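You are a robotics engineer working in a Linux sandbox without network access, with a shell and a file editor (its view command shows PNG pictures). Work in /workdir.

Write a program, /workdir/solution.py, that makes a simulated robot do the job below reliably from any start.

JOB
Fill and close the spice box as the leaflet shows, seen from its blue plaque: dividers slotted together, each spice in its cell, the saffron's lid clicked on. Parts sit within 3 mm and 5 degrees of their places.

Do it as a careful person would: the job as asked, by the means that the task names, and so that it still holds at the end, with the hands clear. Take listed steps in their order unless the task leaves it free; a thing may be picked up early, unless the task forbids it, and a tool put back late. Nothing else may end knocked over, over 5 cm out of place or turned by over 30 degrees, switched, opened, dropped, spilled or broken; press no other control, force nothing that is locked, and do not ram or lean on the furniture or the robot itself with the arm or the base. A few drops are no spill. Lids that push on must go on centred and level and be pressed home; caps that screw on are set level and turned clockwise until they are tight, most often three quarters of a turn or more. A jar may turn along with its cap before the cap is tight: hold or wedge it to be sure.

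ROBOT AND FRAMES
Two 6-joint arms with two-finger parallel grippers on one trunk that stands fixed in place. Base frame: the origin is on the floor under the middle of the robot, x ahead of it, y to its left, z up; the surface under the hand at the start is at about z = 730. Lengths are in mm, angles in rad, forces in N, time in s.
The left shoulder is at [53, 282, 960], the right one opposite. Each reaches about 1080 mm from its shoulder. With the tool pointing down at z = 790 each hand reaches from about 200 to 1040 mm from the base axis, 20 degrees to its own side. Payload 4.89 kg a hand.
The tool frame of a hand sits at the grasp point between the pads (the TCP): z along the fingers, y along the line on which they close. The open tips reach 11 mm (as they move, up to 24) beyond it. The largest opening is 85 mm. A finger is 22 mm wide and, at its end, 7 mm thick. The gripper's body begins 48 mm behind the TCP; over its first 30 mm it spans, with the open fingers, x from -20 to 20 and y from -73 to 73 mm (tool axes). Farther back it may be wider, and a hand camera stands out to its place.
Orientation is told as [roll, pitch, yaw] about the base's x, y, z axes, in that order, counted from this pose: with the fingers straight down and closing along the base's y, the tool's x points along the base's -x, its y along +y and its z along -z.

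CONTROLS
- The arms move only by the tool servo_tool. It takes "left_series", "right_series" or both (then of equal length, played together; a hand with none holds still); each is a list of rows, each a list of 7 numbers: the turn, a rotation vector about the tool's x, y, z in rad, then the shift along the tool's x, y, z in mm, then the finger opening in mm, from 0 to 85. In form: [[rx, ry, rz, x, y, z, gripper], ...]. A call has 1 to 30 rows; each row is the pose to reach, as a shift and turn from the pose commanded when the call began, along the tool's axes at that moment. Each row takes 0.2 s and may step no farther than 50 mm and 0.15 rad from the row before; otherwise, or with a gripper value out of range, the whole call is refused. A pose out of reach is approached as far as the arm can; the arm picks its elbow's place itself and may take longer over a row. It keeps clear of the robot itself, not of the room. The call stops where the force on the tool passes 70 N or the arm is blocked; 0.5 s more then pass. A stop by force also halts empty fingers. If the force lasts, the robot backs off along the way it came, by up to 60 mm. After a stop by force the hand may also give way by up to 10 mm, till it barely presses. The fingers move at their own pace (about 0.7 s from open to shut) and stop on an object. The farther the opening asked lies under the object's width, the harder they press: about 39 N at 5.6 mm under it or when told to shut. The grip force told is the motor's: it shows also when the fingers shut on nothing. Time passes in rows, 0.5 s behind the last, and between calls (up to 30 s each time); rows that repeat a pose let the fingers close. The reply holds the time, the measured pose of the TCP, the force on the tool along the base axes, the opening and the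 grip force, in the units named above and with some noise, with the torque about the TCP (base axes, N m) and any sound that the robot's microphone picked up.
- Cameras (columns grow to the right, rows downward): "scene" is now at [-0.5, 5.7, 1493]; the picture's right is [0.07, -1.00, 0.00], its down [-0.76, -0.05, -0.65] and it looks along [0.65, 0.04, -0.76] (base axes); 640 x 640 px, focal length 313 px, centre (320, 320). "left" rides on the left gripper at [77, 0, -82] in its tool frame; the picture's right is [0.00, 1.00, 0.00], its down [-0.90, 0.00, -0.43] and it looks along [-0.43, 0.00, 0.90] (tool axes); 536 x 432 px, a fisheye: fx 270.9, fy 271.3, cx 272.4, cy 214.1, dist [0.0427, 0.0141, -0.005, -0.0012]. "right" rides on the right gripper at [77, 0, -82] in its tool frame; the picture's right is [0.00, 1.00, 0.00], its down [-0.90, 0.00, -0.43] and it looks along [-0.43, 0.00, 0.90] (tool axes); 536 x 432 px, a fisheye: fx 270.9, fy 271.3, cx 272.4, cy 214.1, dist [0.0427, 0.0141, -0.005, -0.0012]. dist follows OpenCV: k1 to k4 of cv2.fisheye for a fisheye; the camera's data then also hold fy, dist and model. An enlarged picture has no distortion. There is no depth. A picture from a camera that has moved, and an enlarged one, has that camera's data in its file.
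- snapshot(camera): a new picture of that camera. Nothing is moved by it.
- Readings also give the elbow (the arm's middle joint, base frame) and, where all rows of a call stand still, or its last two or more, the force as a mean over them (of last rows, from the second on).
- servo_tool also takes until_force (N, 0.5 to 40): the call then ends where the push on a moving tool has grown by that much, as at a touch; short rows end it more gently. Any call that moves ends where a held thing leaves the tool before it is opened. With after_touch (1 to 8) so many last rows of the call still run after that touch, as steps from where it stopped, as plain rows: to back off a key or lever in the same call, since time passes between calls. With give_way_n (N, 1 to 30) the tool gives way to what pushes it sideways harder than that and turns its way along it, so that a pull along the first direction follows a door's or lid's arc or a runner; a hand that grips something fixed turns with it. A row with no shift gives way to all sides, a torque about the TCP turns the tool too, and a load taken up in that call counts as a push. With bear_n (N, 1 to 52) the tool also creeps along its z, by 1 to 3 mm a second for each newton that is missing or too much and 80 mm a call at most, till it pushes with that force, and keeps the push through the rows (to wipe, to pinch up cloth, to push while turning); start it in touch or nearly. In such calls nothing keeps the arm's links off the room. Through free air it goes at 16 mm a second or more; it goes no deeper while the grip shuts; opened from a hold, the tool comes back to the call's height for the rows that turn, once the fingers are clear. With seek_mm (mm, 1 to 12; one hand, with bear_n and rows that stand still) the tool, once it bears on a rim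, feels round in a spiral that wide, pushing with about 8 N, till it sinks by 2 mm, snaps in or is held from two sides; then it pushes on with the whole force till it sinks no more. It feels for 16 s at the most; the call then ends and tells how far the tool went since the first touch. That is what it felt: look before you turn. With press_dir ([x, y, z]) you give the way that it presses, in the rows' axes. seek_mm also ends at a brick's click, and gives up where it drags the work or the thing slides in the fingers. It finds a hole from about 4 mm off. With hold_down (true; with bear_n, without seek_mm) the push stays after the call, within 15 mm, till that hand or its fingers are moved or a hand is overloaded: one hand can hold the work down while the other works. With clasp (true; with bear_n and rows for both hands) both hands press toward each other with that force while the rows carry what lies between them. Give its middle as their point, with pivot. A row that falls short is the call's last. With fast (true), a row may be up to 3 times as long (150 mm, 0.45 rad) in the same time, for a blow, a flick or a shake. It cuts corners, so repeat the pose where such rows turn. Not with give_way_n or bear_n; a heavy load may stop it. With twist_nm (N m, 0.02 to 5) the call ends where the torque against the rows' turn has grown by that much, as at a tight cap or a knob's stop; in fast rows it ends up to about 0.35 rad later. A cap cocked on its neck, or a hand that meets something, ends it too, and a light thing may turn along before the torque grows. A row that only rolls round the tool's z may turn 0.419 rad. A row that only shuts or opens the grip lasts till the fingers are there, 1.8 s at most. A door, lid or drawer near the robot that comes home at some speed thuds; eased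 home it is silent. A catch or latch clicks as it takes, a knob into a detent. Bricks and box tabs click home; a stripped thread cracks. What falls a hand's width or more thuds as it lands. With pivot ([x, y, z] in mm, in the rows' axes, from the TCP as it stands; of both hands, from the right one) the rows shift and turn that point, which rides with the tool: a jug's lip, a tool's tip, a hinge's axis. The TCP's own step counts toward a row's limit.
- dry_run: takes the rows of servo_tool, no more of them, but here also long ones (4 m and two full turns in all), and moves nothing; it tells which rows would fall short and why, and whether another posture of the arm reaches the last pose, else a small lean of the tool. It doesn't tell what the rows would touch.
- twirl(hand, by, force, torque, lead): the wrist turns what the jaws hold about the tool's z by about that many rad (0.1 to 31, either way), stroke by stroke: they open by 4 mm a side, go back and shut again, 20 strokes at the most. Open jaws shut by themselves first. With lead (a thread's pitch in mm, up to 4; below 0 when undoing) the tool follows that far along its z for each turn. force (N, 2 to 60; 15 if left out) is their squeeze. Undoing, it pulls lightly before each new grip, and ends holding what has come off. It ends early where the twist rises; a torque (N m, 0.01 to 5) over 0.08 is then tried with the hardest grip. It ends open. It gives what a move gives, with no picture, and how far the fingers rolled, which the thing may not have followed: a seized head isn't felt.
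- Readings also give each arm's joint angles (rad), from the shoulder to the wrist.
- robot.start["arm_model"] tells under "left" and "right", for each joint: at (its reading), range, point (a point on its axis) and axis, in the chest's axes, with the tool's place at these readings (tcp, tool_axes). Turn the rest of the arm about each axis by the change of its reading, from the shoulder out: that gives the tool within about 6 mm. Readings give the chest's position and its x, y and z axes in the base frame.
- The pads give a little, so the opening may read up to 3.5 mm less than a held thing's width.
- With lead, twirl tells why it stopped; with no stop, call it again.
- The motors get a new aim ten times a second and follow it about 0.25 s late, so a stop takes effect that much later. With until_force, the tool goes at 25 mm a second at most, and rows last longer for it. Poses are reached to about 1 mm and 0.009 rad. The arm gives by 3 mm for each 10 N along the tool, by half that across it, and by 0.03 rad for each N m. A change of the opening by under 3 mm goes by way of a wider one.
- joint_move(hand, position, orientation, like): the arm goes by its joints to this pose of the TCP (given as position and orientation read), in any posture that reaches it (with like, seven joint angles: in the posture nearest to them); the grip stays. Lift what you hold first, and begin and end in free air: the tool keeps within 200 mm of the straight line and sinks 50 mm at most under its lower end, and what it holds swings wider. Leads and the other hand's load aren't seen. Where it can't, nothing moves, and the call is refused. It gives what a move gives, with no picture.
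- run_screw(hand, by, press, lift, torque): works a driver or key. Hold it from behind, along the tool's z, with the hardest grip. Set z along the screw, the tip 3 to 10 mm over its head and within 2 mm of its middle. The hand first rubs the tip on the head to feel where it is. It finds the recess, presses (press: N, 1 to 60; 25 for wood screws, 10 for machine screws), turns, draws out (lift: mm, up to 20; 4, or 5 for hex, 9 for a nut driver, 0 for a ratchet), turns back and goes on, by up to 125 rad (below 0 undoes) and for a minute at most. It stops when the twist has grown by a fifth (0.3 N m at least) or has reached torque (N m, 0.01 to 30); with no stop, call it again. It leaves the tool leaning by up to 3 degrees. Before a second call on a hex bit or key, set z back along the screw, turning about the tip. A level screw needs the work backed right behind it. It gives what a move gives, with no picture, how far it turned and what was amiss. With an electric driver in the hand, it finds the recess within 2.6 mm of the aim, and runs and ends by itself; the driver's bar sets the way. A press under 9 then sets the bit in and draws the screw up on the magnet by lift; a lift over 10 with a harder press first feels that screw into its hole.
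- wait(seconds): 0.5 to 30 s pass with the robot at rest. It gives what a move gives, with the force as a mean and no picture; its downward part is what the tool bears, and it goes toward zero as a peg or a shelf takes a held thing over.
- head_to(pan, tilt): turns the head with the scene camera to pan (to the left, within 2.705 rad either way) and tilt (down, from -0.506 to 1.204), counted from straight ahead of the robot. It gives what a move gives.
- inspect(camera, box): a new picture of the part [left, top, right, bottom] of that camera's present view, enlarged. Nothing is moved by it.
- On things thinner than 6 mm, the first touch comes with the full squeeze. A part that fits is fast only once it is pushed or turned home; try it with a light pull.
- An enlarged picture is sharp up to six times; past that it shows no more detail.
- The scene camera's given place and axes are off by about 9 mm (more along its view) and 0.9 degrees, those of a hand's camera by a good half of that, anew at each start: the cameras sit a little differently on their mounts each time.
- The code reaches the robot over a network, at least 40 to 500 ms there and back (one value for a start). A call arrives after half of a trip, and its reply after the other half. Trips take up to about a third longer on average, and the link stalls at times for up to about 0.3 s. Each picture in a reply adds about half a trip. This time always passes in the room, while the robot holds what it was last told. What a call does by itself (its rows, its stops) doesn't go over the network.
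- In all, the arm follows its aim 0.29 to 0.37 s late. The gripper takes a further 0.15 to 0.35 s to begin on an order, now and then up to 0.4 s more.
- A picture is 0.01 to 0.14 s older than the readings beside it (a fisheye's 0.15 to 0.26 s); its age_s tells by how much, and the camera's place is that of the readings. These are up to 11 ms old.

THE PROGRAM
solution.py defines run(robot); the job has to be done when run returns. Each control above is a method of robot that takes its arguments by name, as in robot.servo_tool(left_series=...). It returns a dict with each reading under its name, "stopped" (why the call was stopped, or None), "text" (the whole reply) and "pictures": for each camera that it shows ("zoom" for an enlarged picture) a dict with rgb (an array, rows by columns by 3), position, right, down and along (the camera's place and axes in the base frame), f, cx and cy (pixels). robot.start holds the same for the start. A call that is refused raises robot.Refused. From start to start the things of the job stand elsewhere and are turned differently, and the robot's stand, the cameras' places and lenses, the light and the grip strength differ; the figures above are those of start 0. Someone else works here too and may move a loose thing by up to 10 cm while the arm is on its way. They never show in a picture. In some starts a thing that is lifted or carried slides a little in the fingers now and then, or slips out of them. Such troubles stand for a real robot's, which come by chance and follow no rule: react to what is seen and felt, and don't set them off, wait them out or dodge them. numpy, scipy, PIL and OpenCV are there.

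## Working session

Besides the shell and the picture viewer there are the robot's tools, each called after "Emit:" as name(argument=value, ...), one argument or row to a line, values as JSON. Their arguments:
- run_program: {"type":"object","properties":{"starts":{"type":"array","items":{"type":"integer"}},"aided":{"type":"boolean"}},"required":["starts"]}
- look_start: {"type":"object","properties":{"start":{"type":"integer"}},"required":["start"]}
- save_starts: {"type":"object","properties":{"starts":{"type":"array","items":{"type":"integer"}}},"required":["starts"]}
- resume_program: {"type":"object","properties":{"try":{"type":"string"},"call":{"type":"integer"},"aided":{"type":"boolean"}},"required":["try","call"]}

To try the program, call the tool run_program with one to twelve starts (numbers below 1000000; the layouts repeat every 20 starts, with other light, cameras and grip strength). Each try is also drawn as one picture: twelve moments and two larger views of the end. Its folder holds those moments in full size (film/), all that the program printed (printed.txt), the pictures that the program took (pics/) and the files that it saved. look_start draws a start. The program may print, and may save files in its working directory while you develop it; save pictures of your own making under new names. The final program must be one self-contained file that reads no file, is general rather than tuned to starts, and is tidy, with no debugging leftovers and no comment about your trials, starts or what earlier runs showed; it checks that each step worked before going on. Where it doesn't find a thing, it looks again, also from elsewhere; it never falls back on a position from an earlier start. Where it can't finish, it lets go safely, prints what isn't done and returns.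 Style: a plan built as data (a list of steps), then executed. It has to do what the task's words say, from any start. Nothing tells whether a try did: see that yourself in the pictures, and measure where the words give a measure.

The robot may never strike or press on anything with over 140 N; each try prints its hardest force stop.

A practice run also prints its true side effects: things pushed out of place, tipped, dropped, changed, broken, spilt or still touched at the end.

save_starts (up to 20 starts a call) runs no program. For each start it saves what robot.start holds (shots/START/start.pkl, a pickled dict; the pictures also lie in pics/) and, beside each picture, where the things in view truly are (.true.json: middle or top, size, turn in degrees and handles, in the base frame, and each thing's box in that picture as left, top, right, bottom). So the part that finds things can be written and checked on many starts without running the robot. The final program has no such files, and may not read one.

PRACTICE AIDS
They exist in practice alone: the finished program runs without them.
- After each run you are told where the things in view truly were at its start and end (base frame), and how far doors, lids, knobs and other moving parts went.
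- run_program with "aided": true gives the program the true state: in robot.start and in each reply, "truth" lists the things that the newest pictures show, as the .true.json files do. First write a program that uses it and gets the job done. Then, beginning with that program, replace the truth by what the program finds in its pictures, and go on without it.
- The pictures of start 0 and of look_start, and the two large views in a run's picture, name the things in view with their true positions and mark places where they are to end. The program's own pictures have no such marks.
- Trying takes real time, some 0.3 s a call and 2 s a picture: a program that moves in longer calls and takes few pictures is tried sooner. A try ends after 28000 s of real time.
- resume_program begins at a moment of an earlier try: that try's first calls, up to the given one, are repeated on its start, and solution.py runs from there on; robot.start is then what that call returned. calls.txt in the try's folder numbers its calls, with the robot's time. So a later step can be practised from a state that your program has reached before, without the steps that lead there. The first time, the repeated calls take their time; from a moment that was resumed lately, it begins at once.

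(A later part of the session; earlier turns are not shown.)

```bash
cd /workdir && cat src/c_loose.py src/d_hand.py
```

```text
# ---------------------------------------------------------------- finding a fallen divider

# A cuboid.  A divider's axes are: along it, through it, and toward the edge that has the slots.
Block = namedtuple("Block", "middle axes half")
DIVIDER_SIZE = np.array([DIVIDER_HALF, DIVIDER_THICK / 2, DIVIDER_HIGH / 2])


def lattice(*steps):
    return np.stack(np.meshgrid(*steps, indexing="ij"), -1).reshape(-1, len(steps)).astype(float)


def clearance(points, blocks):
    """How far each point is from the nearest block; below zero inside of one."""
    gaps = np.full(points.shape[:-1], np.inf)
    for block in blocks:
        beyond = np.abs((points - block.middle) @ block.axes) - block.half
        gaps = np.minimum(gaps, np.linalg.norm(np.maximum(beyond, 0.0), axis=-1) + np.minimum(beyond.max(-1), 0.0))
    return gaps


def in_sight(eye, points, blocks):
    """Which points no block hides from an eye."""
    free = np.ones(points.shape[:-1], bool)
    for block in blocks:
        start, way = (eye - block.middle) @ block.axes, (points - eye) @ block.axes + 1e-9
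        middle, half = -start / way, (block.half - 0.5) / np.abs(way)
        free &= (middle - half).max(-1) > np.minimum((middle + half).min(-1), 0.99)
    return free


def divider_model():
    """Points on a divider's outer edges, on those of its slots and on its faces.

    Each comes with a tangent and with the normals of the two faces that meet there.
    """
    x, y, z = np.eye(3)
    length, thick, high = np.diag(DIVIDER_SIZE)
    outer, slots, faces = [], [], []
    for a, b in lattice((1, -1), (1, -1)):
        outer += [(step * x + a * thick + b * high, x, a * y, b * z) for step in np.linspace(-84, 84, 12)]
        outer += [(a * length + b * thick + step * z, z, a * x, b * y) for step in np.linspace(-11, 11, 6)]
        outer += [(a * length + step * y + b * high, y, a * x, b * z) for step in (-0.6, 0.6)]
        faces += [(a * step * x + b * high, x, b * z, b * z) for step in (12, 50, 75)]
        faces += [(a * step * x + b * thick + up * z, x, b * y, b * y) for step, up in lattice((12, 50, 75), (-9, 9))]
        for wall in (2.7, -2.7):
            slots += [((a * GROOVE + wall) * x + b * thick + step * z, z, b * y, b * y) for step in (3, 7, 11)]
            slots += [((a * GROOVE + wall) * x + b * y + high, y, z, z)]
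    return (np.moveaxis(part, 1, 0) for part in (outer, slots, faces))


OUTER_EDGES, SLOT_EDGES, FACE_SPOTS = divider_model()
DIVIDER_CORE = lattice((-80, -60, -42, -15, 15, 42, 60, 80), [0], np.linspace(-13, 13, 7))


class Search:
    """Enlarged views of one spot, in which to seek a divider of one kind among the known blocks."""

    def __init__(self, views, blocks, is_pale):
        self.views, self.blocks, self.maps = views, list(blocks), []
        for view in views:
            colour = cv2.GaussianBlur((view.rgb / view.white).astype(np.float32), (0, 0), 0.9)
            down, right = np.gradient(np.sqrt(colour), axis=(0, 1))
            xx, yy, xy = ((a * b).sum(-1) for a, b in ((right, right), (down, down), (right, down)))
            energy = 0.5 * (xx + yy + cv2.dilate(xx + yy, np.ones((3, 3)))) + 3e-5
            red, yellow, light = np.moveaxis(shade(colour), -1, 0)
            wood = (yellow > 0.16) & (yellow > red - 0.02) if is_pale else (yellow < 0.27) & (light < -0.6)
            pixels = np.moveaxis(np.indices(wood.shape)[::-1], 0, -1)
            seen = view.sees(view.at + 200 * view.rays(pixels))
            self.maps.append(np.stack([(yy - xx) / energy, -2 * xy / energy, wood, seen], -1).astype(np.float32))

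    def evidence(self, points, along, faces=None, blocks=()):
        """For each view and point: whether it is in sight, how well an edge shows and whether it is of wood."""
        found = []
        for view, maps in zip(self.views, self.maps):
            pixel = view.project(points)
            u, v = np.moveaxis(unit(view.project(points + along) - pixel), -1, 0)
            column, row = np.moveaxis(np.clip(np.rint(pixel), 0, np.array(maps.shape[1::-1]) - 1).astype(int), -1, 0)
            cosine, sine, wood, seen = np.moveaxis(maps[row, column], -1, 0)
            if faces is not None:
                seen = seen * ((unit(view.at - points) * faces).sum(-1).max(0) > 0.05) * in_sight(view.at, points, blocks)
            found.append([seen, seen * np.maximum(cosine * (u * u - v * v) + sine * 2 * u * v, 0) ** 2, seen * wood])
        return np.moveaxis(found, 1, 0)

    def shares(self, middles, axes, model, blocks):
        points, along, *faces = np.einsum("nij,kpj->knpi", axes, model)
        seen, edge, wood = self.evidence(points + middles[:, None], along, np.array(faces), blocks).sum((1, 3))
        return np.array([edge, wood]) / (seen + 0.25 * model.shape[1])

    def rate(self, middles, axes, blocks=()):
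        """How well each of some poses fits the views; blocks: what may hide a part of the divider."""
        edges = self.shares(middles, axes, OUTER_EDGES, blocks)[0]
        slots = [self.shares(middles, axes * way, SLOT_EDGES, blocks)[0] for way in (1, [1, -1, -1])]
        marks, wood = self.shares(middles, axes, FACE_SPOTS, blocks)
        core = np.einsum("nij,pj->npi", axes, DIVIDER_CORE) + middles[:, None]
        overlap = np.maximum(1.0 - clearance(core, self.near(middles[0])), 0.0).mean(1)
        return (edges + 0.4 * np.abs(slots[0] - slots[1]) - 0.3 * marks) * ramp(wood, 0.2, 0.7) - overlap

    def near(self, place):
        return [block for block in self.blocks if clearance(place, [block]) < 120]

    def polish(self, block, spread):
        """The best of many poses around a divider's; spread: in shifts and turns along its axes."""
        blocks = [other for other in self.near(block.middle) if other.half.max() > 80]
        random = np.random.default_rng(0)
        for scale in (1.0, 0.7, 0.4, 0.2):
            steps = np.insert(random.normal(size=(70, 6)), 0, 0.0, 0) * scale * spread
            middles, axes = block.middle + steps[:, :3] @ block.axes.T, block.axes @ turn(steps[:, 3:])
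            ratings = self.rate(middles, axes, blocks)
            block = Block(middles[ratings.argmax()], axes[ratings.argmax()], DIVIDER_SIZE)
        return ratings.max(), block

    def slots_up(self, block):
        """A divider's pose with its third axis toward the slots."""
        both = np.array([block.axes, block.axes * [1, -1, -1]])
        ratings = self.shares(np.array([block.middle] * 2), both, SLOT_EDGES, self.near(block.middle))[0]
        dbg('   slots', ratings)
        return block._replace(axes=both[ratings.argmax()])

    def lines(self, place, reach):
        """The clearest long edges near a place that lie on no known block, as middles and tangents."""
        ends = []
        walls = [block._replace(half=block.half + 1.5) for block in self.blocks if block.half[2] > 20 > block.half[0]]
        for (one, rays), (other, crossing) in combinations([(view, segment_rays(view, walls)) for view in self.views], 2):
            planes, crossing = (unit(np.cross(part[:, 0], part[:, 1])) for part in (rays, crossing))
            i, j = np.nonzero(np.abs(planes @ crossing.T) < 0.97)
            depth = (crossing[j] @ (other.at - one.at))[:, None] / np.einsum("nek,nk->ne", rays[i], crossing[j])
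            ends.append(one.at + depth[..., None] * rays[i])
        ends = np.concatenate(ends)
        middles, along = ends.mean(1), unit(ends[:, 1] - ends[:, 0])
        likely = ((np.abs(ends[..., 2] - TABLE - 45) < 45).all(1) & (np.abs(along[:, 2]) < 0.55)
                  & (np.linalg.norm(middles - place, axis=1) < reach + 50) & (clearance(middles, self.blocks) > 1.5))
        along = along[likely]
        points = middles[likely, None] + np.arange(-160, 161, 5)[:, None] * along[:, None]
        seen, edge, _ = self.evidence(points, along[:, None])
        profile = np.sort(edge, 0)[1:].sum(0) / np.maximum(seen.sum(0) - 1, 2)
        windows = uniform_filter1d(profile, 35, axis=1, mode="constant") * (np.linalg.norm(points - place, axis=-1) < reach)
        middles, lines = points[np.arange(len(points)), windows.argmax(1)], []
        for k in np.argsort(-windows.max(1))[:800]:
            tips = middles[k] + np.outer((-80, 80), along[k])
            if all(np.linalg.norm(np.cross(tips - middle, tangent), axis=1).max() > 2.0 for middle, tangent in lines):
                lines.append((middles[k], along[k]))
            if len(lines) == 50:
                break
        return lines

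    def divider_along(self, point, along):
        """The best of the poses that have one long edge on a line, with its rating."""
        aside = unit(np.cross(UP, along))
        rolls = turn(np.radians(np.arange(0, 360, 5))[:, None] * along)
        axes = np.tile(rolls @ np.stack([along, aside, np.cross(along, aside)], 1), (2, 1, 1))
        middles = point + np.einsum("nij,nj->ni", axes, np.repeat([(0, 1, 1), (0, -1, 1)], len(rolls), 0) * DIVIDER_SIZE)
        best = self.rate(middles, axes).argmax()
        return self.slide(Block(middles[best], axes[best], DIVIDER_SIZE))

    def slide(self, block):
        """The best of a divider's poses when shifted along its length, with its rating."""
        middles = block.middle + np.arange(-30, 30, 1.0)[:, None] * block.axes[:, 0]
        ratings = self.rate(middles, np.tile(block.axes, (len(middles), 1, 1)))
        return ratings.max(), block._replace(middle=middles[ratings.argmax()])

    def follow(self, block):
        """A divider that has stayed nearly upright and near its place, with its rating."""
        spread = (2, 1.5, 0.3, 0.1, 0.003, 0.01)
        stayed = self.polish(block, spread)
        slid = self.polish(self.slide(stayed[1])[1], spread)
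        return slid if slid[0] > stayed[0] + 0.03 else stayed

    def find(self, place, reach, hint=None):
        """The likeliest divider within reach of a place, however it lies, and its rating."""
        guesses = sorted((self.divider_along(*line) for line in self.lines(place, reach)), key=lambda pair: -pair[0])
        best = -1.0, None
        for guess in [guess for _, guess in guesses[:8]] + [hint] * (hint is not None):
            rating, block = self.polish(guess, (1.5, 1.0, 1.0, 0.08, 0.01, 0.01))
            block, share = fit_loose(self.views, block)
            dbg('   fallen', rating, share, block.middle, block.axes[:, 2])
            best = max(best, ((rating + share) / 2, block), key=lambda pair: pair[0])
        return best


def segment_rays(view, walls):
    """The rays to both ends of each long straight edge in an enlarged view, but for those on some walls."""
    detector = cv2.createLineSegmentDetector(quant=1.0)
    found = [detector.detect(np.clip(260 * np.sqrt(view.rgb[..., k] / view.white[k]), 0, 255).astype(np.uint8))[0]
             for k in (0, 2)]
    ends = np.concatenate([np.zeros((0, 1, 4))] + [part for part in found if part is not None]).reshape(-1, 2, 2)
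    rays = view.rays(ends[np.linalg.norm(ends[:, 0] - ends[:, 1], axis=1) > 30])
    on_table = view.at + rays * (TABLE - view.at[2]) / np.minimum(rays[..., 2:], -0.1)
    return rays[in_sight(view.at, np.linspace(on_table[:, 0], on_table[:, 1], 5), walls).sum(0) > 1]


def fit_loose(views, guess, reach=1.2):
    """A divider in any pose near a guess, and the share of its outline that shows."""
    def placed(change):
        return Block(guess.middle + change[:3], turn(change[3:]) @ guess.axes, DIVIDER_SIZE)

    def outline(view, change):
        middle, axes, _ = placed(change)
        points, along, *faces = OUTER_EDGES @ axes.T
        sight = unit(view.at - middle - points)
        facing = (sight * faces).sum(-1) > 0
        return middle + points, along, np.cross(along, sight) * (facing[0] ^ facing[1])[:, None]

    passes = ((reach, any_change, 0.02), DIVIDER_PASSES[1])
    change, marks = fit_outline(views, outline, np.zeros(6), passes, lambda change: change * [0.1, 0.1, 0.1, 3, 3, 3])
    return placed(change), support(marks)


def box_blocks(box):
    axes, foot = turn(box[2] * UP), at_height(box, TABLE)
    blocks = [Block(foot, axes, np.array([BOX_HALF, BOX_HALF, BOX_FLOOR - TABLE]))]
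    for side, (outer, top) in product(range(4), ((BOX_HALF, BOX_WALL), (LIP_HALF, BOX_TOP))):
        turned = turn(side * np.pi / 2 * UP) @ axes
        blocks.append(Block(foot + turned[:, 0] * (outer + BOX_INSIDE) / 2, turned,
                            np.array([(outer - BOX_INSIDE) / 2, outer, top - TABLE])))
    return blocks


def rack_blocks(rack):
    """The two combs of the rack: their backs and their teeth."""
    axes, foot = turn(rack[2] * UP), at_height(rack, TABLE)
    teeth = lattice(np.arange(-1.5, 2) * RACK_PITCH, (-6.1, 6.1)).sum(1)
    return [Block(foot + axes @ (across, along, 0), axes, np.array(half))
            for along in (-60, 60) for across, half in [(0, (54, 10, 5))] + [(k, (2.5, 10, 15)) for k in teeth]]


GROUND = Block(np.array([0, 0, TABLE - 100]), np.eye(3), np.array([2000, 2000, 100]))


def standing(top):
    """An upright divider, from the x, y, z and yaw of its top."""
    return Block(top[:3] - DIVIDER_HIGH / 2 * UP, turn(top[3] * UP), DIVIDER_SIZE)


# ---------------------------------------------------------------- planning to take up a fallen divider

# flat: the fingers take it by its two long edges; along: how far from its middle; direct: fit to go into the box
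Grip = namedtuple("Grip", "place axes opening flat along direct")
DIVIDER_SECTION = lattice([0], (-1, 0, 1), np.linspace(-1, 1, 13)) * DIVIDER_SIZE


def gripper_shape(opening):
    """Points all over the fingers and the front of the gripper, in the tool's frame."""
    across, side, share, back = lattice(np.linspace(-1, 1, 5), (-1, 1), (0, 0.5, 1),
                                        (0, 4, 8, 11, 17, 22, 28, 34, 41, 45, 56, 72, 100)).T
    thick = np.interp(back, (8, 11, 17, 41, 45, 72), (7.3, 11, 13.3, 14, 28, 44))
    return np.stack([across * np.interp(back, (41, 45, 72, 100), (11, 15, 20, 38)),
                     side * (opening / 2 + share * thick), fingertip(opening) - back], 1)


def facing_ahead(along, fingers):
    """The tool's axes for fingers that point one way and close across a line."""
    along = along * -np.sign(along[0] + 1e-6)
    return np.stack([along, np.cross(fingers, along), fingers], 1)


def possible_grips(divider, blocks):
    """The grips that have room, each with its merit.  The divider's third axis points to its proper top."""
    length, through, top = divider.axes.T
    blocks = [block for block in blocks if clearance(divider.middle, [block]) < 160]
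    upright = unit(UP - length * length[2])
    for (flat, normal), share in product(((False, top), (True, through * np.sign(through[2]))), (0.0, 0.5, 1.0)):
        fingers = -unit(normal + share * (upright - normal))
        if fingers[2] > -0.64 or -fingers @ normal < (0.96 if flat else 0.5) or normal[2] < 0.5:
            continue
        axes = facing_ahead(length, fingers)
        _, aside, ahead = (DIVIDER_SECTION @ divider.axes.T @ axes).T
        first = ahead.reshape(3, -1)[:, [0, -1]].min(0).max() if flat else ahead.min()
        for depth, gaps, along in product((10, 6.5, 4) if flat else (23, 16, 11), lattice((5, 2), (5, 2)),
                                          lattice((0, 10, 28, 46, 62, 74, 83, 88, 93), (-1, 1)).prod(1)[1:]):
            tip = first + depth
            low, high = aside[ahead < tip + 2].min() - gaps[0], aside[ahead < tip + 2].max() + gaps[1]
            place = divider.middle + axes @ (along, (low + high) / 2, tip - fingertip(high - low))
            points = place + gripper_shape(high - low) @ axes.T
            room = min(clearance(points, blocks[1:]).min(), points[:, 2].min() - TABLE + 2)
            if room > 1.0 and (flat or abs(along) < 12 or depth < 20):
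                direct = not flat and abs(along) < 12 and depth > 12
                merit = (2 * min(room, 4) + 0.4 * gaps.sum() + 0.3 * depth - 0.04 * abs(along) + 12 * direct
                         + 12 * fingers[2] ** 2 + (share - 9 if flat else -4 * share))
                yield merit, Grip(place, axes, high - low, flat, along, direct)


def possible_pushes(divider, blocks):
    """How the shut fingers can push a divider to where it is easier to grip: merit, tool's axes, start and end."""
    blocks = [block for block in blocks if clearance(divider.middle, [block]) < 200]
    length = unit(divider.axes[:, 0] * [1, 1, 0])
    axes, across = facing_ahead(length, -UP), np.cross(UP, length)
    body = (DIVIDER_SECTION + lattice(np.linspace(-1, 1, 25), [0], [0])[:, None] * DIVIDER_SIZE) @ divider.axes.T
    shape = gripper_shape(0.0) @ axes.T + fingertip(0.0) * UP
    for sign, (way, beside, half, front) in product((1, -1), ((across, length, 9, 7), (length, across, 5, 11))):
        local = body.reshape(-1, 3) @ np.stack([sign * way, beside, UP], 1)
        firsts = []
        for z, aside in lattice(np.arange(TABLE + 1.5, TABLE + 70, 2) - divider.middle[2], np.arange(-12, 13, 3)):
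            met = local[(np.abs(local[:, 1] - aside) < half) & (np.abs(local[:, 2] - z - 11) < 9), 0]
            if (met < local[:, 0].min() + 6).sum() >= 3:
                firsts.append(divider.middle + z * UP + aside * beside + (met.min() - front) * sign * way)
        for distance in (15, 20, 30, 45, 65):
            moved = divider._replace(middle=divider.middle + distance * sign * way)
            if not firsts or clearance(moved.middle + DIVIDER_CORE @ moved.axes.T, blocks).min() < 0:
                break
            paths = np.array(firsts)[:, None] + np.linspace(front - 16, distance, 6)[:, None] * sign * way
            rooms = np.array([min(clearance(path[:, None] + shape, blocks[1:]).min(), 4.0) for path in paths])
            best = (rooms - 0.01 * np.linalg.norm(paths[:, 0] - at_height(divider.middle, TABLE - 200), axis=1)).argmax()
            if rooms[best] > 1.0:
                helps = max((merit for merit, _ in possible_grips(moved, blocks)), default=0.0)
                yield helps + 3 * rooms[best] - 0.1 * distance, axes, *(paths[best, [0, -1]] + fingertip(0.0) * UP)
# ---------------------------------------------------------------- the hands

ARM_LENGTH, WRIST_LINK, WRIST_ASIDE, TOOL_LENGTH = 817.0, 100.0, 134.0, 242.0


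class Trouble(Exception):
    """A step did not come out as it should."""


def pose(place, yaw, pitch=0.0, roll=0.0):
    return np.array([*place[:3], yaw, pitch, roll], float)


def pose_of(place, axes):
    return pose(place, *Rotation.from_matrix(axes @ TOOL_DOWN).as_euler("xyz")[::-1])


def drawn_back(start, distance):
    """A pose that lies so far back along the fingers."""
    return shifted(start, *-distance * tool_axes(*start[3:])[:, 2])


def shifted(start, x=0.0, y=0.0, z=0.0):
    return start + [x, y, z, 0, 0, 0]


class Hand:
    """One arm.  A pose is (x, y, z, yaw, pitch, roll), in the frame that its camera measures in."""

    def __init__(self, robot, side):
        self.robot, self.side = robot, side
        self.lens = robot.start["pictures"][side]
        self.shoulder = np.add(robot.start["chest position"], robot.start["arm_model"][side]["point"][0])
        self.mount, self.offset = np.zeros(7), np.zeros(3)
        self.held_width, self.sounds = 0.0, []
        self.note(robot.start)
        self.ordered, self.grip = self.reading.copy(), min(self.opening, 85.0)

    def note(self, reply):
        self.reply = reply
        self.reading = np.array([*reply[f"{self.side}_position"], *reply[f"{self.side}_orientation"][::-1]])
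        self.opening = reply[f"{self.side}_width"]
        self.torque = reply[f"{self.side}_wrist_torque"] @ tool_axes(*self.reading[3:])
        self.sounds.append(str(reply.get("heard")))

    @property
    def at(self):
        return shifted(self.reading, *self.offset)

    @property
    def aim(self):
        return shifted(self.ordered, *self.offset)

    def bearing(self, place):
        """The heading from the shoulder to a place."""
        return float(np.arctan2(place[1] - self.shoulder[1], place[0] - self.shoulder[0]))

    def slack(self, goal):
        """How much farther the arm could stretch at a pose."""
        fingers = tool_axes(*goal[3:])[:, 2]
        wrist = goal[:3] - TOOL_LENGTH * fingers
        skew = np.arcsin(min(WRIST_ASIDE / apart(wrist, self.shoulder), 1.0))
        plane = self.bearing(wrist) + np.sign(self.shoulder[1]) * skew
        joint = wrist - WRIST_LINK * unit(np.cross(fingers, heading(plane + np.pi / 2))) - self.shoulder
        return ARM_LENGTH - float(np.hypot(joint @ heading(plane), joint[2]))

    def lookout(self, place, height, yaw, pitch):
        """The pose that puts the camera at a height over a place, or as near to that as it reaches."""
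        for back in range(0, 600, 15):
            lean = min(pitch, 0.3 - np.arctan2(back, height - TABLE))
            eye = at_height(place, height) - back * heading(self.bearing(place))
            goal = pose(eye - tool_axes(yaw, lean) @ CAMERA_AT, yaw, lean)
            if self.slack(goal) > 15:
                break
        return goal

    def series(self, poses):
        """The argument of a call that leads through some poses."""
        start = self.aim
        axes = tool_axes(*start[3:])
        rows = [[*turn_vector(axes.T @ tool_axes(*step[3:])), *(step[:3] - start[:3]) @ axes, self.grip]
                for step in poses]
        return {f"{self.side}_series": np.array(rows).tolist()}

    def reaches(self, first, *others):
        """Whether the arm could go through some poses, from where it is."""
        return "short" not in self.robot.dry_run(**self.series([*np.linspace(self.aim, first, 5)[1:], *others]))["text"]

    def play(self, poses, grip=None, **options):
        """Run through poses, one to a row; gives why the call was stopped, or None."""
        self.grip = self.grip if grip is None else grip
        path = np.array([self.ordered] + [shifted(step, *-self.offset) for step in poses])
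        self.note(self.robot.servo_tool(**self.series(poses), **options))
        stopped = self.reply["stopped"]
        self.ordered = path[-1]
        if stopped:
            fine = np.linspace(path[:-1], path[1:], 21).reshape(-1, 6)
            self.ordered = fine[np.linalg.norm((fine - self.reading) * [1, 1, 1, 100, 100, 100], axis=1).argmin()]
        elif "bear_n" in options:
            self.ordered = self.ordered.copy()
            self.ordered[2] = self.reading[2]
        slipped = "left the tool" in (stopped or "") or self.opening < self.held_width / 2
        if slipped or np.linalg.norm((self.ordered - self.reading) * [1, 1, 1, 100, 100, 100]) > 6:
            self.ordered = self.reading.copy()
        dbg('   play', self.side, len(poses), options, stopped and (stopped[:17] + ' touch' if 'as much as' in stopped else stopped), self.at, round(self.reply[self.side + '_contact_force'][2], 1), round(self.torque[1], 2), self.opening, sound(self.reply))
        if slipped:
            self.held_width = 0.0
            raise Trouble("the part slipped out of the fingers")
        return stopped

    def line(self, goal, step, grip=None, rest=3, **options):
        """Go straight to a pose in rows of at most step mm, then rest; gives why it stopped, or None."""
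        start = self.aim
        count = max(np.linalg.norm(goal[:3] - start[:3]) / step, np.linalg.norm(goal[3:] - start[3:]) / 0.13)
        shares = np.linspace(0, 1, int(count) + 2)[1:]
        if step > 10 and len(shares) > 1:
            shares = np.concatenate([[shares[0] / 3], shares[:-1], [1 - shares[0] / 3, 1.0]])
        poses = [start + share * (goal - start) for share in shares] + [goal] * rest
        size = 30 if np.abs(goal[3:] - start[3:]).sum() < 2.8 else 20
        for first in range(0, len(poses), size):
            stopped = self.play(poses[first:first + size], grip, **options)
            if stopped:
                return stopped
        return None

    def move(self, goal, step=40.0, grip=None, rest=3):
        """Go through free air to a pose."""
        for _ in range(2):
            stopped = self.line(goal, step, grip, rest)
            if not stopped and np.linalg.norm(self.at[:3] - goal[:3]) < 8:
                return
            if stopped or np.linalg.norm(self.reply[f"{self.side}_contact_force"]) > 12:
                break
        raise Trouble(f"the {self.side} hand did not get to its place ({stopped})")

    def settle(self, goal):
        """Take out the small error that a move leaves."""
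        for _ in range(2):
            error = goal - self.at
            if np.abs(error * [1, 1, 0.3, 110, 60, 60]).max() < 0.65:
                break
            self.play([self.aim + 0.8 * error] * 3)

    def touch(self, goal, force, step):
        """Go towards a pose until something pushes back; tells whether it did."""
        stopped = self.line(goal, step, rest=0, until_force=force)
        if stopped and "as much as was asked" not in stopped:
            raise Trouble(f"the {self.side} hand was stopped ({stopped})")
        return bool(stopped)

    def rise(self, z, step=25.0):
        if self.aim[2] < z - 2:
            self.move(pose(at_height(self.aim, z), *self.aim[3:]), step, rest=0)

    def travel(self, goal, clear, step=40.0, grip=None):
        """Go to a pose, crossing over at no less than the clear height."""
        self.rise(clear)
        if goal[2] < clear - 2:
            self.move(pose(at_height(goal, clear), *goal[3:]), step, grip, rest=0)
        self.move(goal, step, grip)

    def approach(self, goal, grip=None):
        """Go straight to a pose, feeling the way over the last stretch; tells whether it got there."""
        way = goal - self.aim
        share = 1.0 - 130.0 / max(np.linalg.norm(way[:3]), 1.0)
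        if share > 0.1 or np.abs(way[3:]).max() > 0.2 or grip not in (None, self.grip):
            self.move(pose(self.aim[:3] + max(share, 0.0) * way[:3], *goal[3:]), grip=grip, rest=0)
        if self.touch(goal, 4, 5):
            return False
        self.move(goal, 5, rest=1)
        return True

    def set_grip(self, opening):
        self.held_width = 0.0
        self.play([self.aim] * 5, opening)

    def grasp(self, width):
        """Shut the fingers on a part of this width."""
        self.set_grip(0.0)
        if abs(self.opening - width) > min(3.5, width / 2):
            raise Trouble(f"the fingers shut to {self.opening:.0f} mm, not {width:.0f} mm")
        self.held_width = self.opening

    def release(self):
        self.set_grip(min(self.opening + 11.0, 85.0))

    def feel(self, top, force):
        """Press on a spot from above with the shut fingertips; gives its height."""
        over = pose(top + (fingertip(0.0) + 16) * UP, self.aim[3])
        self.travel(over, over[2], 20)
        self.set_grip(0.0)
        met = self.touch(shifted(over, z=-23), 3, 1)
        if met and self.at[2] < over[2] - 11:
            self.touch(shifted(self.aim, z=-4 - 0.3 * force), force - 3, 1)
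        height = self.at[2] - fingertip(0.0)
        self.rise(over[2])
        return height

    def look(self, around=None):
        """A picture: the whole view, or the part that holds the given points, enlarged."""
        if around is None:
            picture = self.robot.snapshot(camera=self.side)["pictures"][self.side]
        else:
            axes = tool_axes(*self.reading[3:])
            right, down, along = (axes @ CAMERA_AXES).T
            blind = View({**self.lens, "position": self.reading[:3] + axes @ CAMERA_AT,
                          "right": right, "down": down, "along": along}, self.opening, self.mount)
            pixels = blind.project(np.reshape(around, (-1, 3)))
            size = np.array(self.lens["rgb"].shape[1::-1])
            low = np.clip(pixels.min(0) - 8, 0, size - 60)
            high = np.clip(pixels.max(0) + 8, low + 50, size - 1)
            picture = self.robot.inspect(camera=self.side, box=[int(v) for v in (*low, *high)])["pictures"]["zoom"]
        view = View(picture, self.opening, self.mount)
        gap = view.tool_at - self.reading[:3] - self.offset
        if np.linalg.norm(gap) < 3:
            self.offset = self.offset + 0.25 * gap
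        return view


def cube(middle, half):
    return np.asarray(middle[:3]) + np.array(np.meshgrid(*[[-1, 1]] * 3)).T.reshape(-1, 3) * half
```

```bash
cd /workdir && sed -n 1,420p src/e_job.py
```

```text
# ---------------------------------------------------------------- knowing where things are

CLEAR = TABLE + 130.0
NEAR = 450.0  # short of this x the robot's body may be in the arm's way
BACK = 700.0  # the leaflets stand beyond this x
PARKED = {"left": pose((470, 470, 1060), 0.0), "right": pose((470, -450, 1060), 0.0)}
SURVEY_HEIGHT, SURVEY_LIMIT = TABLE + 400.0, 790.0
SURVEY_SHIFTS = ((0, 0), (-50, 70), (-25, -70), (60, 30), (-90, -30))  # other standpoints for each try
SPICE_SPOTS = {
    "left": ((360, 130), (510, 180), (650, 130), (780, 170)),
    "right": ((350, -80), (500, -50), (650, -80), (780, -50), (770, -300), (600, -330), (430, -300))}
CALIBRATION_VIEWS = (  # the camera's shift ahead and its height over the box, the tool's yaw and pitch
    (0, 260, 0.0, 0.3), (0, 230, 1.45, 0.3), (0, 300, 0.7, 0.0), (-85, 250, 0.0, -0.2),
    (0, 190, -0.6, 0.2), (0, 230, -1.45, 0.3))
MOUNT_SPREAD = np.array([6, 6, 6, 0.012, 0.012, 0.012, 3])


class Job:
    """The two hands and all that is known about the parts."""

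    def __init__(self, robot):
        self.left, self.right = Hand(robot, "left"), Hand(robot, "right")
        self.busy = self.right
        self.attempt = 0
        self.box = self.rack = None  # x, y and yaw
        self.lid_home = None  # where the lid lay at first, told like the places
        self.places = {}  # for each part, where the middle of its top last was: x, y, z and yaw
        self.barred = []  # grips that met something on the way down, as poses
        self.taken = None  # the name of the part in hand, and the pose in which it was gripped

    def use(self, hand):
        if hand is not self.busy:
            park(self.busy)
        self.busy = hand
        return hand

    def in_box(self, ahead, left, z):
        """A place in the box, as told from its plaque."""
        return at_height(self.box, z) + turn(self.box[2] * UP) @ [ahead, left, 0.0]

    def room_at(self, point, place, strangers):
        """How far a point is from whatever stands around the part at a place."""
        def from_block(middle, yaw, half):
            local = ((point - at_height(middle, 0.0)) @ turn(yaw * UP))[:2]
            return np.linalg.norm(np.maximum(np.abs(local) - half, 0.0))

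        lid, discs = self.places["lid"], [self.places[name] for name in DISCS if name in self.places]
        gaps = [apart(point, other) - CUP_WIDE / 2 for other in discs + strangers if apart(other, place) > 30]
        gaps += [from_block(lid, lid[3], LID_HALF), from_block(self.rack, self.rack[2], (65, DIVIDER_HALF))]
        if apart(place, self.box) > BOX_HALF:
            gaps.append(from_block(self.box, self.box[2], BOX_HALF))
        return min(gaps)


def needed(found, what):
    if found is None:
        raise Trouble(f"{what} is not to be seen")
    return found


def park(hand):
    hand.travel(PARKED[hand.side], TABLE + 250, grip=85.0)


def look_from(hand, place, height, yaw=0.0, pitch=0.1, around=None):
    hand.travel(hand.lookout(place, height, yaw, pitch), CLEAR, grip=None if hand.held_width else 85.0)
    return hand.look(around)


def scan(job, hand, spots):
    """Pictures from high over some spots."""
    views = []
    for spot in np.add(spots, SURVEY_SHIFTS[job.attempt % len(SURVEY_SHIFTS)]):
        spot[0] = min(spot[0], SURVEY_LIMIT)
        pitch = np.interp(spot[0], [400, SURVEY_LIMIT], [0.2, 0.0])
        views.append(look_from(job.use(hand), spot, SURVEY_HEIGHT, 0.0, pitch))
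    return views


def find_box(job):
    views = scan(job, job.left, ((450, 120), (640, 120)))
    job.box = needed(find_square(views, (600, 90), (300, 250), glass=False), "the box")


def find_plaque(job, hand, views, box):
    """The box with its yaw told from the plaque, which is sought from more sides if it does not show."""
    for shift in ((0, -230), (0, 230), (-180, 0), (230, 0)):
        if face_plaque(views, box) is None:
            views = views + scan(job, hand, [np.clip(box[:2] + shift, (350, -230), (SURVEY_LIMIT, 260))])
    return needed(face_plaque(views, box), "the blue plaque")


def calibrate(job, side):
    """Find how a camera sits on its hand, from several views of the box, and find the plaque."""
    hand = job.use(getattr(job, side))
    if job.attempt:
        job.box = needed(find_square(scan(job, hand, [job.box[:2]]), job.box, 250, glass=False), "the box")
    views = [look_from(hand, job.box + [ahead, 0, 0], BOX_WALL + height, yaw, pitch)
             for ahead, height, yaw, pitch in CALIBRATION_VIEWS]
    box = needed(find_square(views[:1], job.box, 120), "the box")

    def fit(start, gap, passes, weight):
        def outline(view, values):
            view.set_mount(values[3:])
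            return square_outline(view, at_height(values, TABLE), turn(values[2] * UP), BOX_PROFILE, gap)

        return fit_outline(views, outline, start, passes, lambda values: weight * values[3:] / MOUNT_SPREAD)

    values, _ = fit([*box, *hand.mount], 0.0, ((15.0, off_wood, 0.08),) + WOOD_PASSES[:2], 1.0)
    values[:3] = find_plaque(job, hand, views, values[:3])
    values, marks = fit(values, PLAQUE_HALF + 8, WOOD_PASSES[2:], 0.3)
    dbg('calibrate', hand.side, values, [round(support([m]), 2) for m in marks])
    if min(support([mark]) for mark in marks) < 0.55:
        raise Trouble("the views of the box do not agree")
    hand.offset = hand.offset + (hand.mount[6] - values[9]) * UP
    job.box, hand.mount = values[:3], values[3:]


def find_rack_and_lid(job):
    views = scan(job, job.left, ((450, 300), (620, 300), (780, 300)))
    job.rack = needed(find_rack(views, (570, 340), (220, 200)), "the rack")
    x, y, yaw = needed(find_square(views, (820, 330), 250, glass=True), "the lid")
    job.lid_home = np.array([x, y, TABLE + LID_HIGH, yaw])
    job.places["lid"] = job.lid_home.copy()
    dbg('survey', job.rack, job.places['lid'])


def note_discs(job, views, names, middle, half, lifts=(0.0,)):
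    """Seek cups or the cap in a region, standing so much higher than the table, and note where they are."""
    circles = {}
    for name in names:
        disc = DISCS[name]
        for lift in lifts:
            kind = (TABLE + disc.high + lift, disc.radius)
            if kind not in circles:
                circles[kind] = round_places(views, middle, half, *kind)
            top = find_disc(views, circles[kind], disc)
            if top is not None:
                job.places[name] = np.append(top, 0.0)
                break
        else:
            job.places.pop(name, None)
        dbg('noted', name, job.places.get(name))


def find_spices(job, names=tuple(DISCS)):
    """Look over the whole table; what is missed here is sought again when its turn comes."""
    hands = sorted((job.left, job.right), key=lambda hand: hand is not job.busy)
    views = [view for hand in hands for view in scan(job, hand, SPICE_SPOTS[hand.side])]
    note_discs(job, views, names, (640, -70), (450, 430))


def seek_disc(job, name):
    """Look for a cup or the cap around its last place, where it may also stand on something, then all over."""
    if name in job.places:
        last = job.places[name][:2]
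        hand = job.left if last[1] > 0 else job.right
        middle = np.array([min(last[0], SURVEY_LIMIT - 50), last[1]])
        views = scan(job, hand, middle + [(-90, 0), (-20, 90), (50, 0), (-20, -90)])
        lifts = (0.0, BOX_FLOOR - TABLE, BOX_TOP - TABLE, CUP_HIGH, BOX_FLOOR - TABLE + CUP_HIGH - 8)
        note_discs(job, views, [name], last, 200, lifts)
    if name not in job.places:
        find_spices(job, [name])
    return needed(job.places.get(name), f"the {name}")


def sight_disc(view, guess, disc, reach):
    """A cup or the cap within reach of a guess, from one view; or None."""
    circles = round_places([view], guess, reach, guess[2], disc.radius)
    top = find_disc([view], circles, disc)
    return at_height(top, guess[2]) if top is not None and apart(top, guess) < reach else None


def measure_disc(hand, guess, name):
    """Where exactly a cup or the cap is that should be close below the camera."""
    disc = DISCS[name]
    top = centre_disc(hand.look(cube(guess, [disc.radius + 8, disc.radius + 8, 0])), guess, disc, 7)
    if top is None or not has_shade(disc_shade([hand.look()], top), disc):
        raise Trouble(f"the {name} is not where it should be")
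    return top


def sight_box(job, hand, view):
    """Measure the box anew, from higher up if it is not where it was; tells whether it still is there."""
    box = fit_box(view, job.box)
    stayed = box is not None and apart(box, job.box) < 6
    if not stayed:
        views = scan(job, hand, job.box[:2] + [(-90, 0), (0, 0)])
        rough = needed(find_square(views, job.box, 130), "the box")
        box = needed(fit_box(views[1], find_plaque(job, hand, views, rough)), "the box")
        for place in job.places.values():
            if apart(place, job.box) < BOX_HALF:
                shift = turn((box[2] - job.box[2]) * UP) @ (place[:3] - at_height(job.box, 0.0))
                place[:] = [*(at_height(box, 0.0) + shift), place[3] + box[2] - job.box[2]]
    job.box = box
    return stayed


def look_at_box(job, hand):
    """A picture from over the middle of the box, which is measured anew."""
    for _ in range(3):
        view = look_from(hand, job.box, BOX_WALL + 250, 0.0, 0.15)
        if sight_box(job, hand, view):
            return view
    raise Trouble("the box does not stay in one place")


# ---------------------------------------------------------------- moving the parts

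# How a part goes into its place.  depth: how far it goes in; slack: how far short it may seem to stop,
# having slid in the fingers; force and torque: what tells that it has caught; wiggle and swing: the remedy.
Fit = namedtuple("Fit", "depth slack force torque wiggle swing")
DIVIDER_FIT = Fit(DIVIDER_HIGH, 11.0, 1.0, 0.065, 0.7, 0.006)
CUP_FIT = Fit(CUP_HIGH, 12.0, 3.0, np.inf, 1.5, 0.0)
CAP_FIT = Fit(CAP_HIGH - CAP_OVER, 6.8, 3.0, np.inf, 1.0, 0.0)
LID_FIT = Fit(BOX_TOP - BOX_WALL, 1.8, 2.0, np.inf, 1.0, 0.006)
PUT_BACK = Fit(30.0, 8.0, 2.0, np.inf, 0.8, 0.0)
SLIP_LAG = 70.0  # how far the hand travels on before the loss of a part shows


def met_something(job, grip):
    job.barred.append(grip)
    return Trouble("the hand met something on its way down")


def take(job, name, goal, width, part, axes):
    """Lower the open fingers over a part and grip it; gives how it is held."""
    hand = job.busy
    hand.settle(pose(at_height(goal, hand.aim[2]), *goal[3:]))
    if hand.touch(pose(at_height(hand.aim, goal[2]), *hand.aim[3:]), 4, 4) and hand.at[2] > goal[2] + 2.5:
        raise met_something(job, goal)
    return hold(job, hand, name, width, part, axes)


def hold(job, hand, name, width, part, axes):
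    """Shut the fingers on a part; gives its place and axes in the tool's frame."""
    hand.grasp(width)
    job.busy, job.taken = hand, (name, hand.aim)
    tool = tool_axes(*hand.at[3:])
    dbg('held', name, (part - hand.at[:3]) @ tool)
    return (part - hand.at[:3]) @ tool * [1, 0, 1], tool.T @ axes


def tool_for(held, place, yaw):
    """The tool's pose that brings a held part level to a place and a yaw."""
    tool = turn(yaw * UP) @ held[1].T
    goal = pose_of(place - tool @ held[0], tool)
    goal[3] = yaw + wrap(goal[3] - yaw)
    return goal


def hover(job, goal, z):
    """Measure the box from over its middle, with a part in hand; gives its goal, which follows the box."""
    hand = job.busy
    for _ in range(3):
        carry(hand, pose(at_height(job.box, z), *goal()[3:]))
        if sight_box(job, hand, hand.look()):
            return goal()
    raise Trouble("the box does not stay in one place")


def carry(hand, goal):
    """Move sideways and turn only at the nearer end of the way, clear of what stands at the back."""
    hand.rise(goal[2])
    near, far = sorted((hand.aim, goal), key=lambda end: end[0])
    if far[0] > max(BACK, near[0] + 30):
        hand.move(pose((near[0], far[1], hand.aim[2]), *far[3:]), 25, rest=0)
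    hand.move(goal, 25)


def work_in(hand, goal, fit):
    """Lower a held part into its place; where it catches, aim better or wiggle it."""
    start = shifted(goal, z=fit.depth + 10)
    hand.travel(start, hand.aim[2], 15)
    hand.settle(start)
    base = hand.aim

    def down(z, force, step):
        return hand.aim[2] > goal[2] + z and hand.touch(pose(at_height(base, goal[2] + z), *base[3:]), force, step)

    def hangs():
        """Whether one end of the part rests on something."""
        return abs(hand.torque[1]) > fit.torque

    caught = np.inf
    for attempt in range(8):
        if hand.at[2] < caught - 2 and not (attempt and hangs()):
            down(fit.depth - 4, fit.force, 1) or hangs() or down(6, 4, 2) or down(-6, 4, 1)
        caught = hand.at[2]
        dbg('depth', hand.at[2] - goal[2], 'off', hand.at - goal)
        if caught < goal[2] + fit.slack:
            return
        level = pose(at_height(base, hand.aim[2]), *base[3:])
        if attempt % 2 == 0 and caught > goal[2] + fit.depth - 1 and apart(hand.at, goal) > 1.0:
            base[:2] += 0.8 * (goal - hand.at)[:2]
            hand.play([shifted(level, z=2), *[pose(at_height(base, level[2] + 2), *base[3:])] * 3])
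            caught = np.inf
            continue
        radius = fit.wiggle * (1 + 0.4 * attempt)
        hand.play([level + [*(radius * heading(k * np.pi / 3))[:2], 0, fit.swing * np.sin(k * 0.7), 0, 0]
                   for k in range(12)] + [level] * 2, bear_n=fit.force)
    raise Trouble("it does not go in")


def leave(job, top, yaw=0.0):
    """Let go of the part in hand, which stands at this place now."""
    job.busy.release()
    job.places[job.taken[0]] = np.array([*top, yaw])
    job.taken = None


def withdraw(hand):
    """Open a hand that is not parked, draw it back along its fingers and park it."""
    if apart(hand.at, PARKED[hand.side]) > 20:
        hand.release()
        hand.move(drawn_back(hand.aim, 70), 10, rest=0)
        park(hand)


def let_go(job):
    """After trouble: put back what is still held, open the fingers and lift them clear."""
    hand, taken, job.taken = job.busy, job.taken, None
    withdraw(job.left if hand is job.right else job.right)
    if taken and hand.held_width:
        origin = taken[1]
        try:
            carry(hand, shifted(origin, z=70))
            work_in(hand, origin, PUT_BACK)
            hand.touch(pose(at_height(hand.aim, TABLE), *hand.aim[3:]), 2, 2)
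        except Trouble as trouble:
            print(f"  putting it back: {trouble}")
    if taken and apart(hand.at, taken[1]) > 5:
        way = hand.at - taken[1]
        share = max(1 - SLIP_LAG / apart(hand.at, taken[1]), 0.0)
        job.places[taken[0]][[0, 1, 3]] += share * way[[0, 1, 3]]
    hand.release()
    hand.move(drawn_back(hand.aim, 30), 10, rest=0)
    hand.rise(CLEAR + 20)


# ---------------------------------------------------------------- the dividers

DIVIDERS = ("far dark divider", "near dark divider", "left pale divider", "right pale divider")  # as in the rack
STANDPOINTS = ((-70, -130, 0.0), (10, -65, 0.2), (-100, 0, 0.0), (10, 65, 0.2), (-70, 130, 0.0))  # along, across, pitch
SURE = 0.58  # a rating that leaves no doubt about a find
MEETING = np.array([(505, 0, TABLE + 135), (540, 220, TABLE + 135)])  # the corners of the room for a hand-over


def in_rack(job, slot):
    """The x, y, z and yaw of a divider's top in its slot of the rack."""
    top = at_height(job.rack, RACK_TOP) + (slot - 1.5) * RACK_PITCH * heading(job.rack[2])
    return np.array([*top, wrap(job.rack[2] + np.pi / 2, np.pi)])


def follow_rack(job, slot, top):
    """Correct the rack's place by a divider that has been measured in it."""
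    job.rack[2] += wrap(top[3] - in_rack(job, slot)[3], np.pi)
    job.rack[:2] += (top - in_rack(job, slot))[:2]


def in_grooves(job, slot):
    """The x, y, z and yaw of its top in the box: the dark ones run along the plaque's side, the pale ones across."""
    ahead, left, yaw = ((GROOVE, 0, np.pi / 2), (-GROOVE, 0, np.pi / 2), (0, GROOVE, 0), (0, -GROOVE, 0))[slot]
    return np.array([*job.in_box(ahead, left, BOX_TOP), wrap(job.box[2] + yaw, np.pi)])


def pick_from_rack(job, slot):
    """Measure, grip and lift a divider that stands in the rack; gives how it is held."""
    hand, top = job.use(job.left), in_rack(job, slot)
    for height in (TABLE + 150, TABLE + 130):
        hand.travel(pose(at_height(top, height), top[3]), CLEAR, grip=40.0)
        view = hand.look(top[:3] + np.outer([-125, 125], heading(top[3])))
        top = needed(find_divider(view, top, slot > 1), f"the {DIVIDERS[slot]}")
    follow_rack(job, slot, top)
    job.places[DIVIDERS[slot]], grip = top, pose(top[:3] + UP, top[3])
    hand.move(shifted(grip, z=33), grip=18.0)
    held = take(job, DIVIDERS[slot], grip, DIVIDER_THICK, top[:3], turn(top[3] * UP))
    hand.rise(TABLE + 105, 15)
    return held


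def search_around(job, slot, spot, reach, hint=None):
    """Look at a spot (x, y, z, yaw) from all sides; gives a rating, the divider and what else is around."""
    hand, views = job.use(job.left), []
    middle, yaw, height = at_height(spot, TABLE + 25), wrap(spot[3], np.pi), TABLE + 220 + 15 * (job.attempt % 3)
    ring = middle + np.array([(reach + 70) * heading(k * np.pi / 6) for k in range(12)])
    for along, across, pitch in STANDPOINTS:
        eye = middle + turn(yaw * UP) @ (along, across, 0)
        eye[0] = min(eye[0], max(middle[0] + 70, BACK))
        while eye[0] < NEAR and not hand.reaches(hand.lookout(eye, height, yaw, pitch)):
            eye[0] += 40
        views.append(look_from(hand, eye, height, yaw, pitch, ring))
    lid, others = job.places["lid"], [standing(in_grooves(job, other)) for other in range(slot)]
    for other in range(len(DIVIDERS) - 1, slot, -1):
        expected = standing(in_rack(job, other))
        rating, seen = Search(views, [GROUND], other > 1).follow(expected)
        dbg('   neighbour', other, rating, seen.middle - expected.middle, seen.axes[:, 2])
        others.append(seen if rating > 0.3 else expected)
        if other == len(DIVIDERS) - 1 and rating > 0.5 and apart(seen.middle, expected.middle) > 4:
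            follow_rack(job, other, spot_of(seen))
    blocks = [GROUND, *box_blocks(job.box), *rack_blocks(job.rack), *others,
              Block(at_height(lid, TABLE), turn(lid[3] * UP), np.array([LID_HALF, LID_HALF, LID_HIGH]))]
    search = Search(views, blocks, slot > 1)
    rating, divider = search.find(middle, reach, hint)
    dbg('search', spot, rating, divider and divider.middle)
    if divider is not None:
        divider = search.slots_up(divider)
        divider = divider._replace(axes=divider.axes * ([1, -1, -1] if slot > 1 else 1))
    return rating, divider, blocks


def spot_of(divider):
    return np.array([*divider.middle, np.arctan2(divider.axes[1, 0], divider.axes[0, 0])])


def seek_divider(job, slot):
    """Find a divider wherever it is and however it lies; gives it and what else is around."""
    rack, box = in_rack(job, slot), in_grooves(job, slot)
    last, finds = job.places.get(DIVIDERS[slot], rack), []
    around = [last + [*150 * heading(k * np.pi / 2), 0] for k in range(4)]
```

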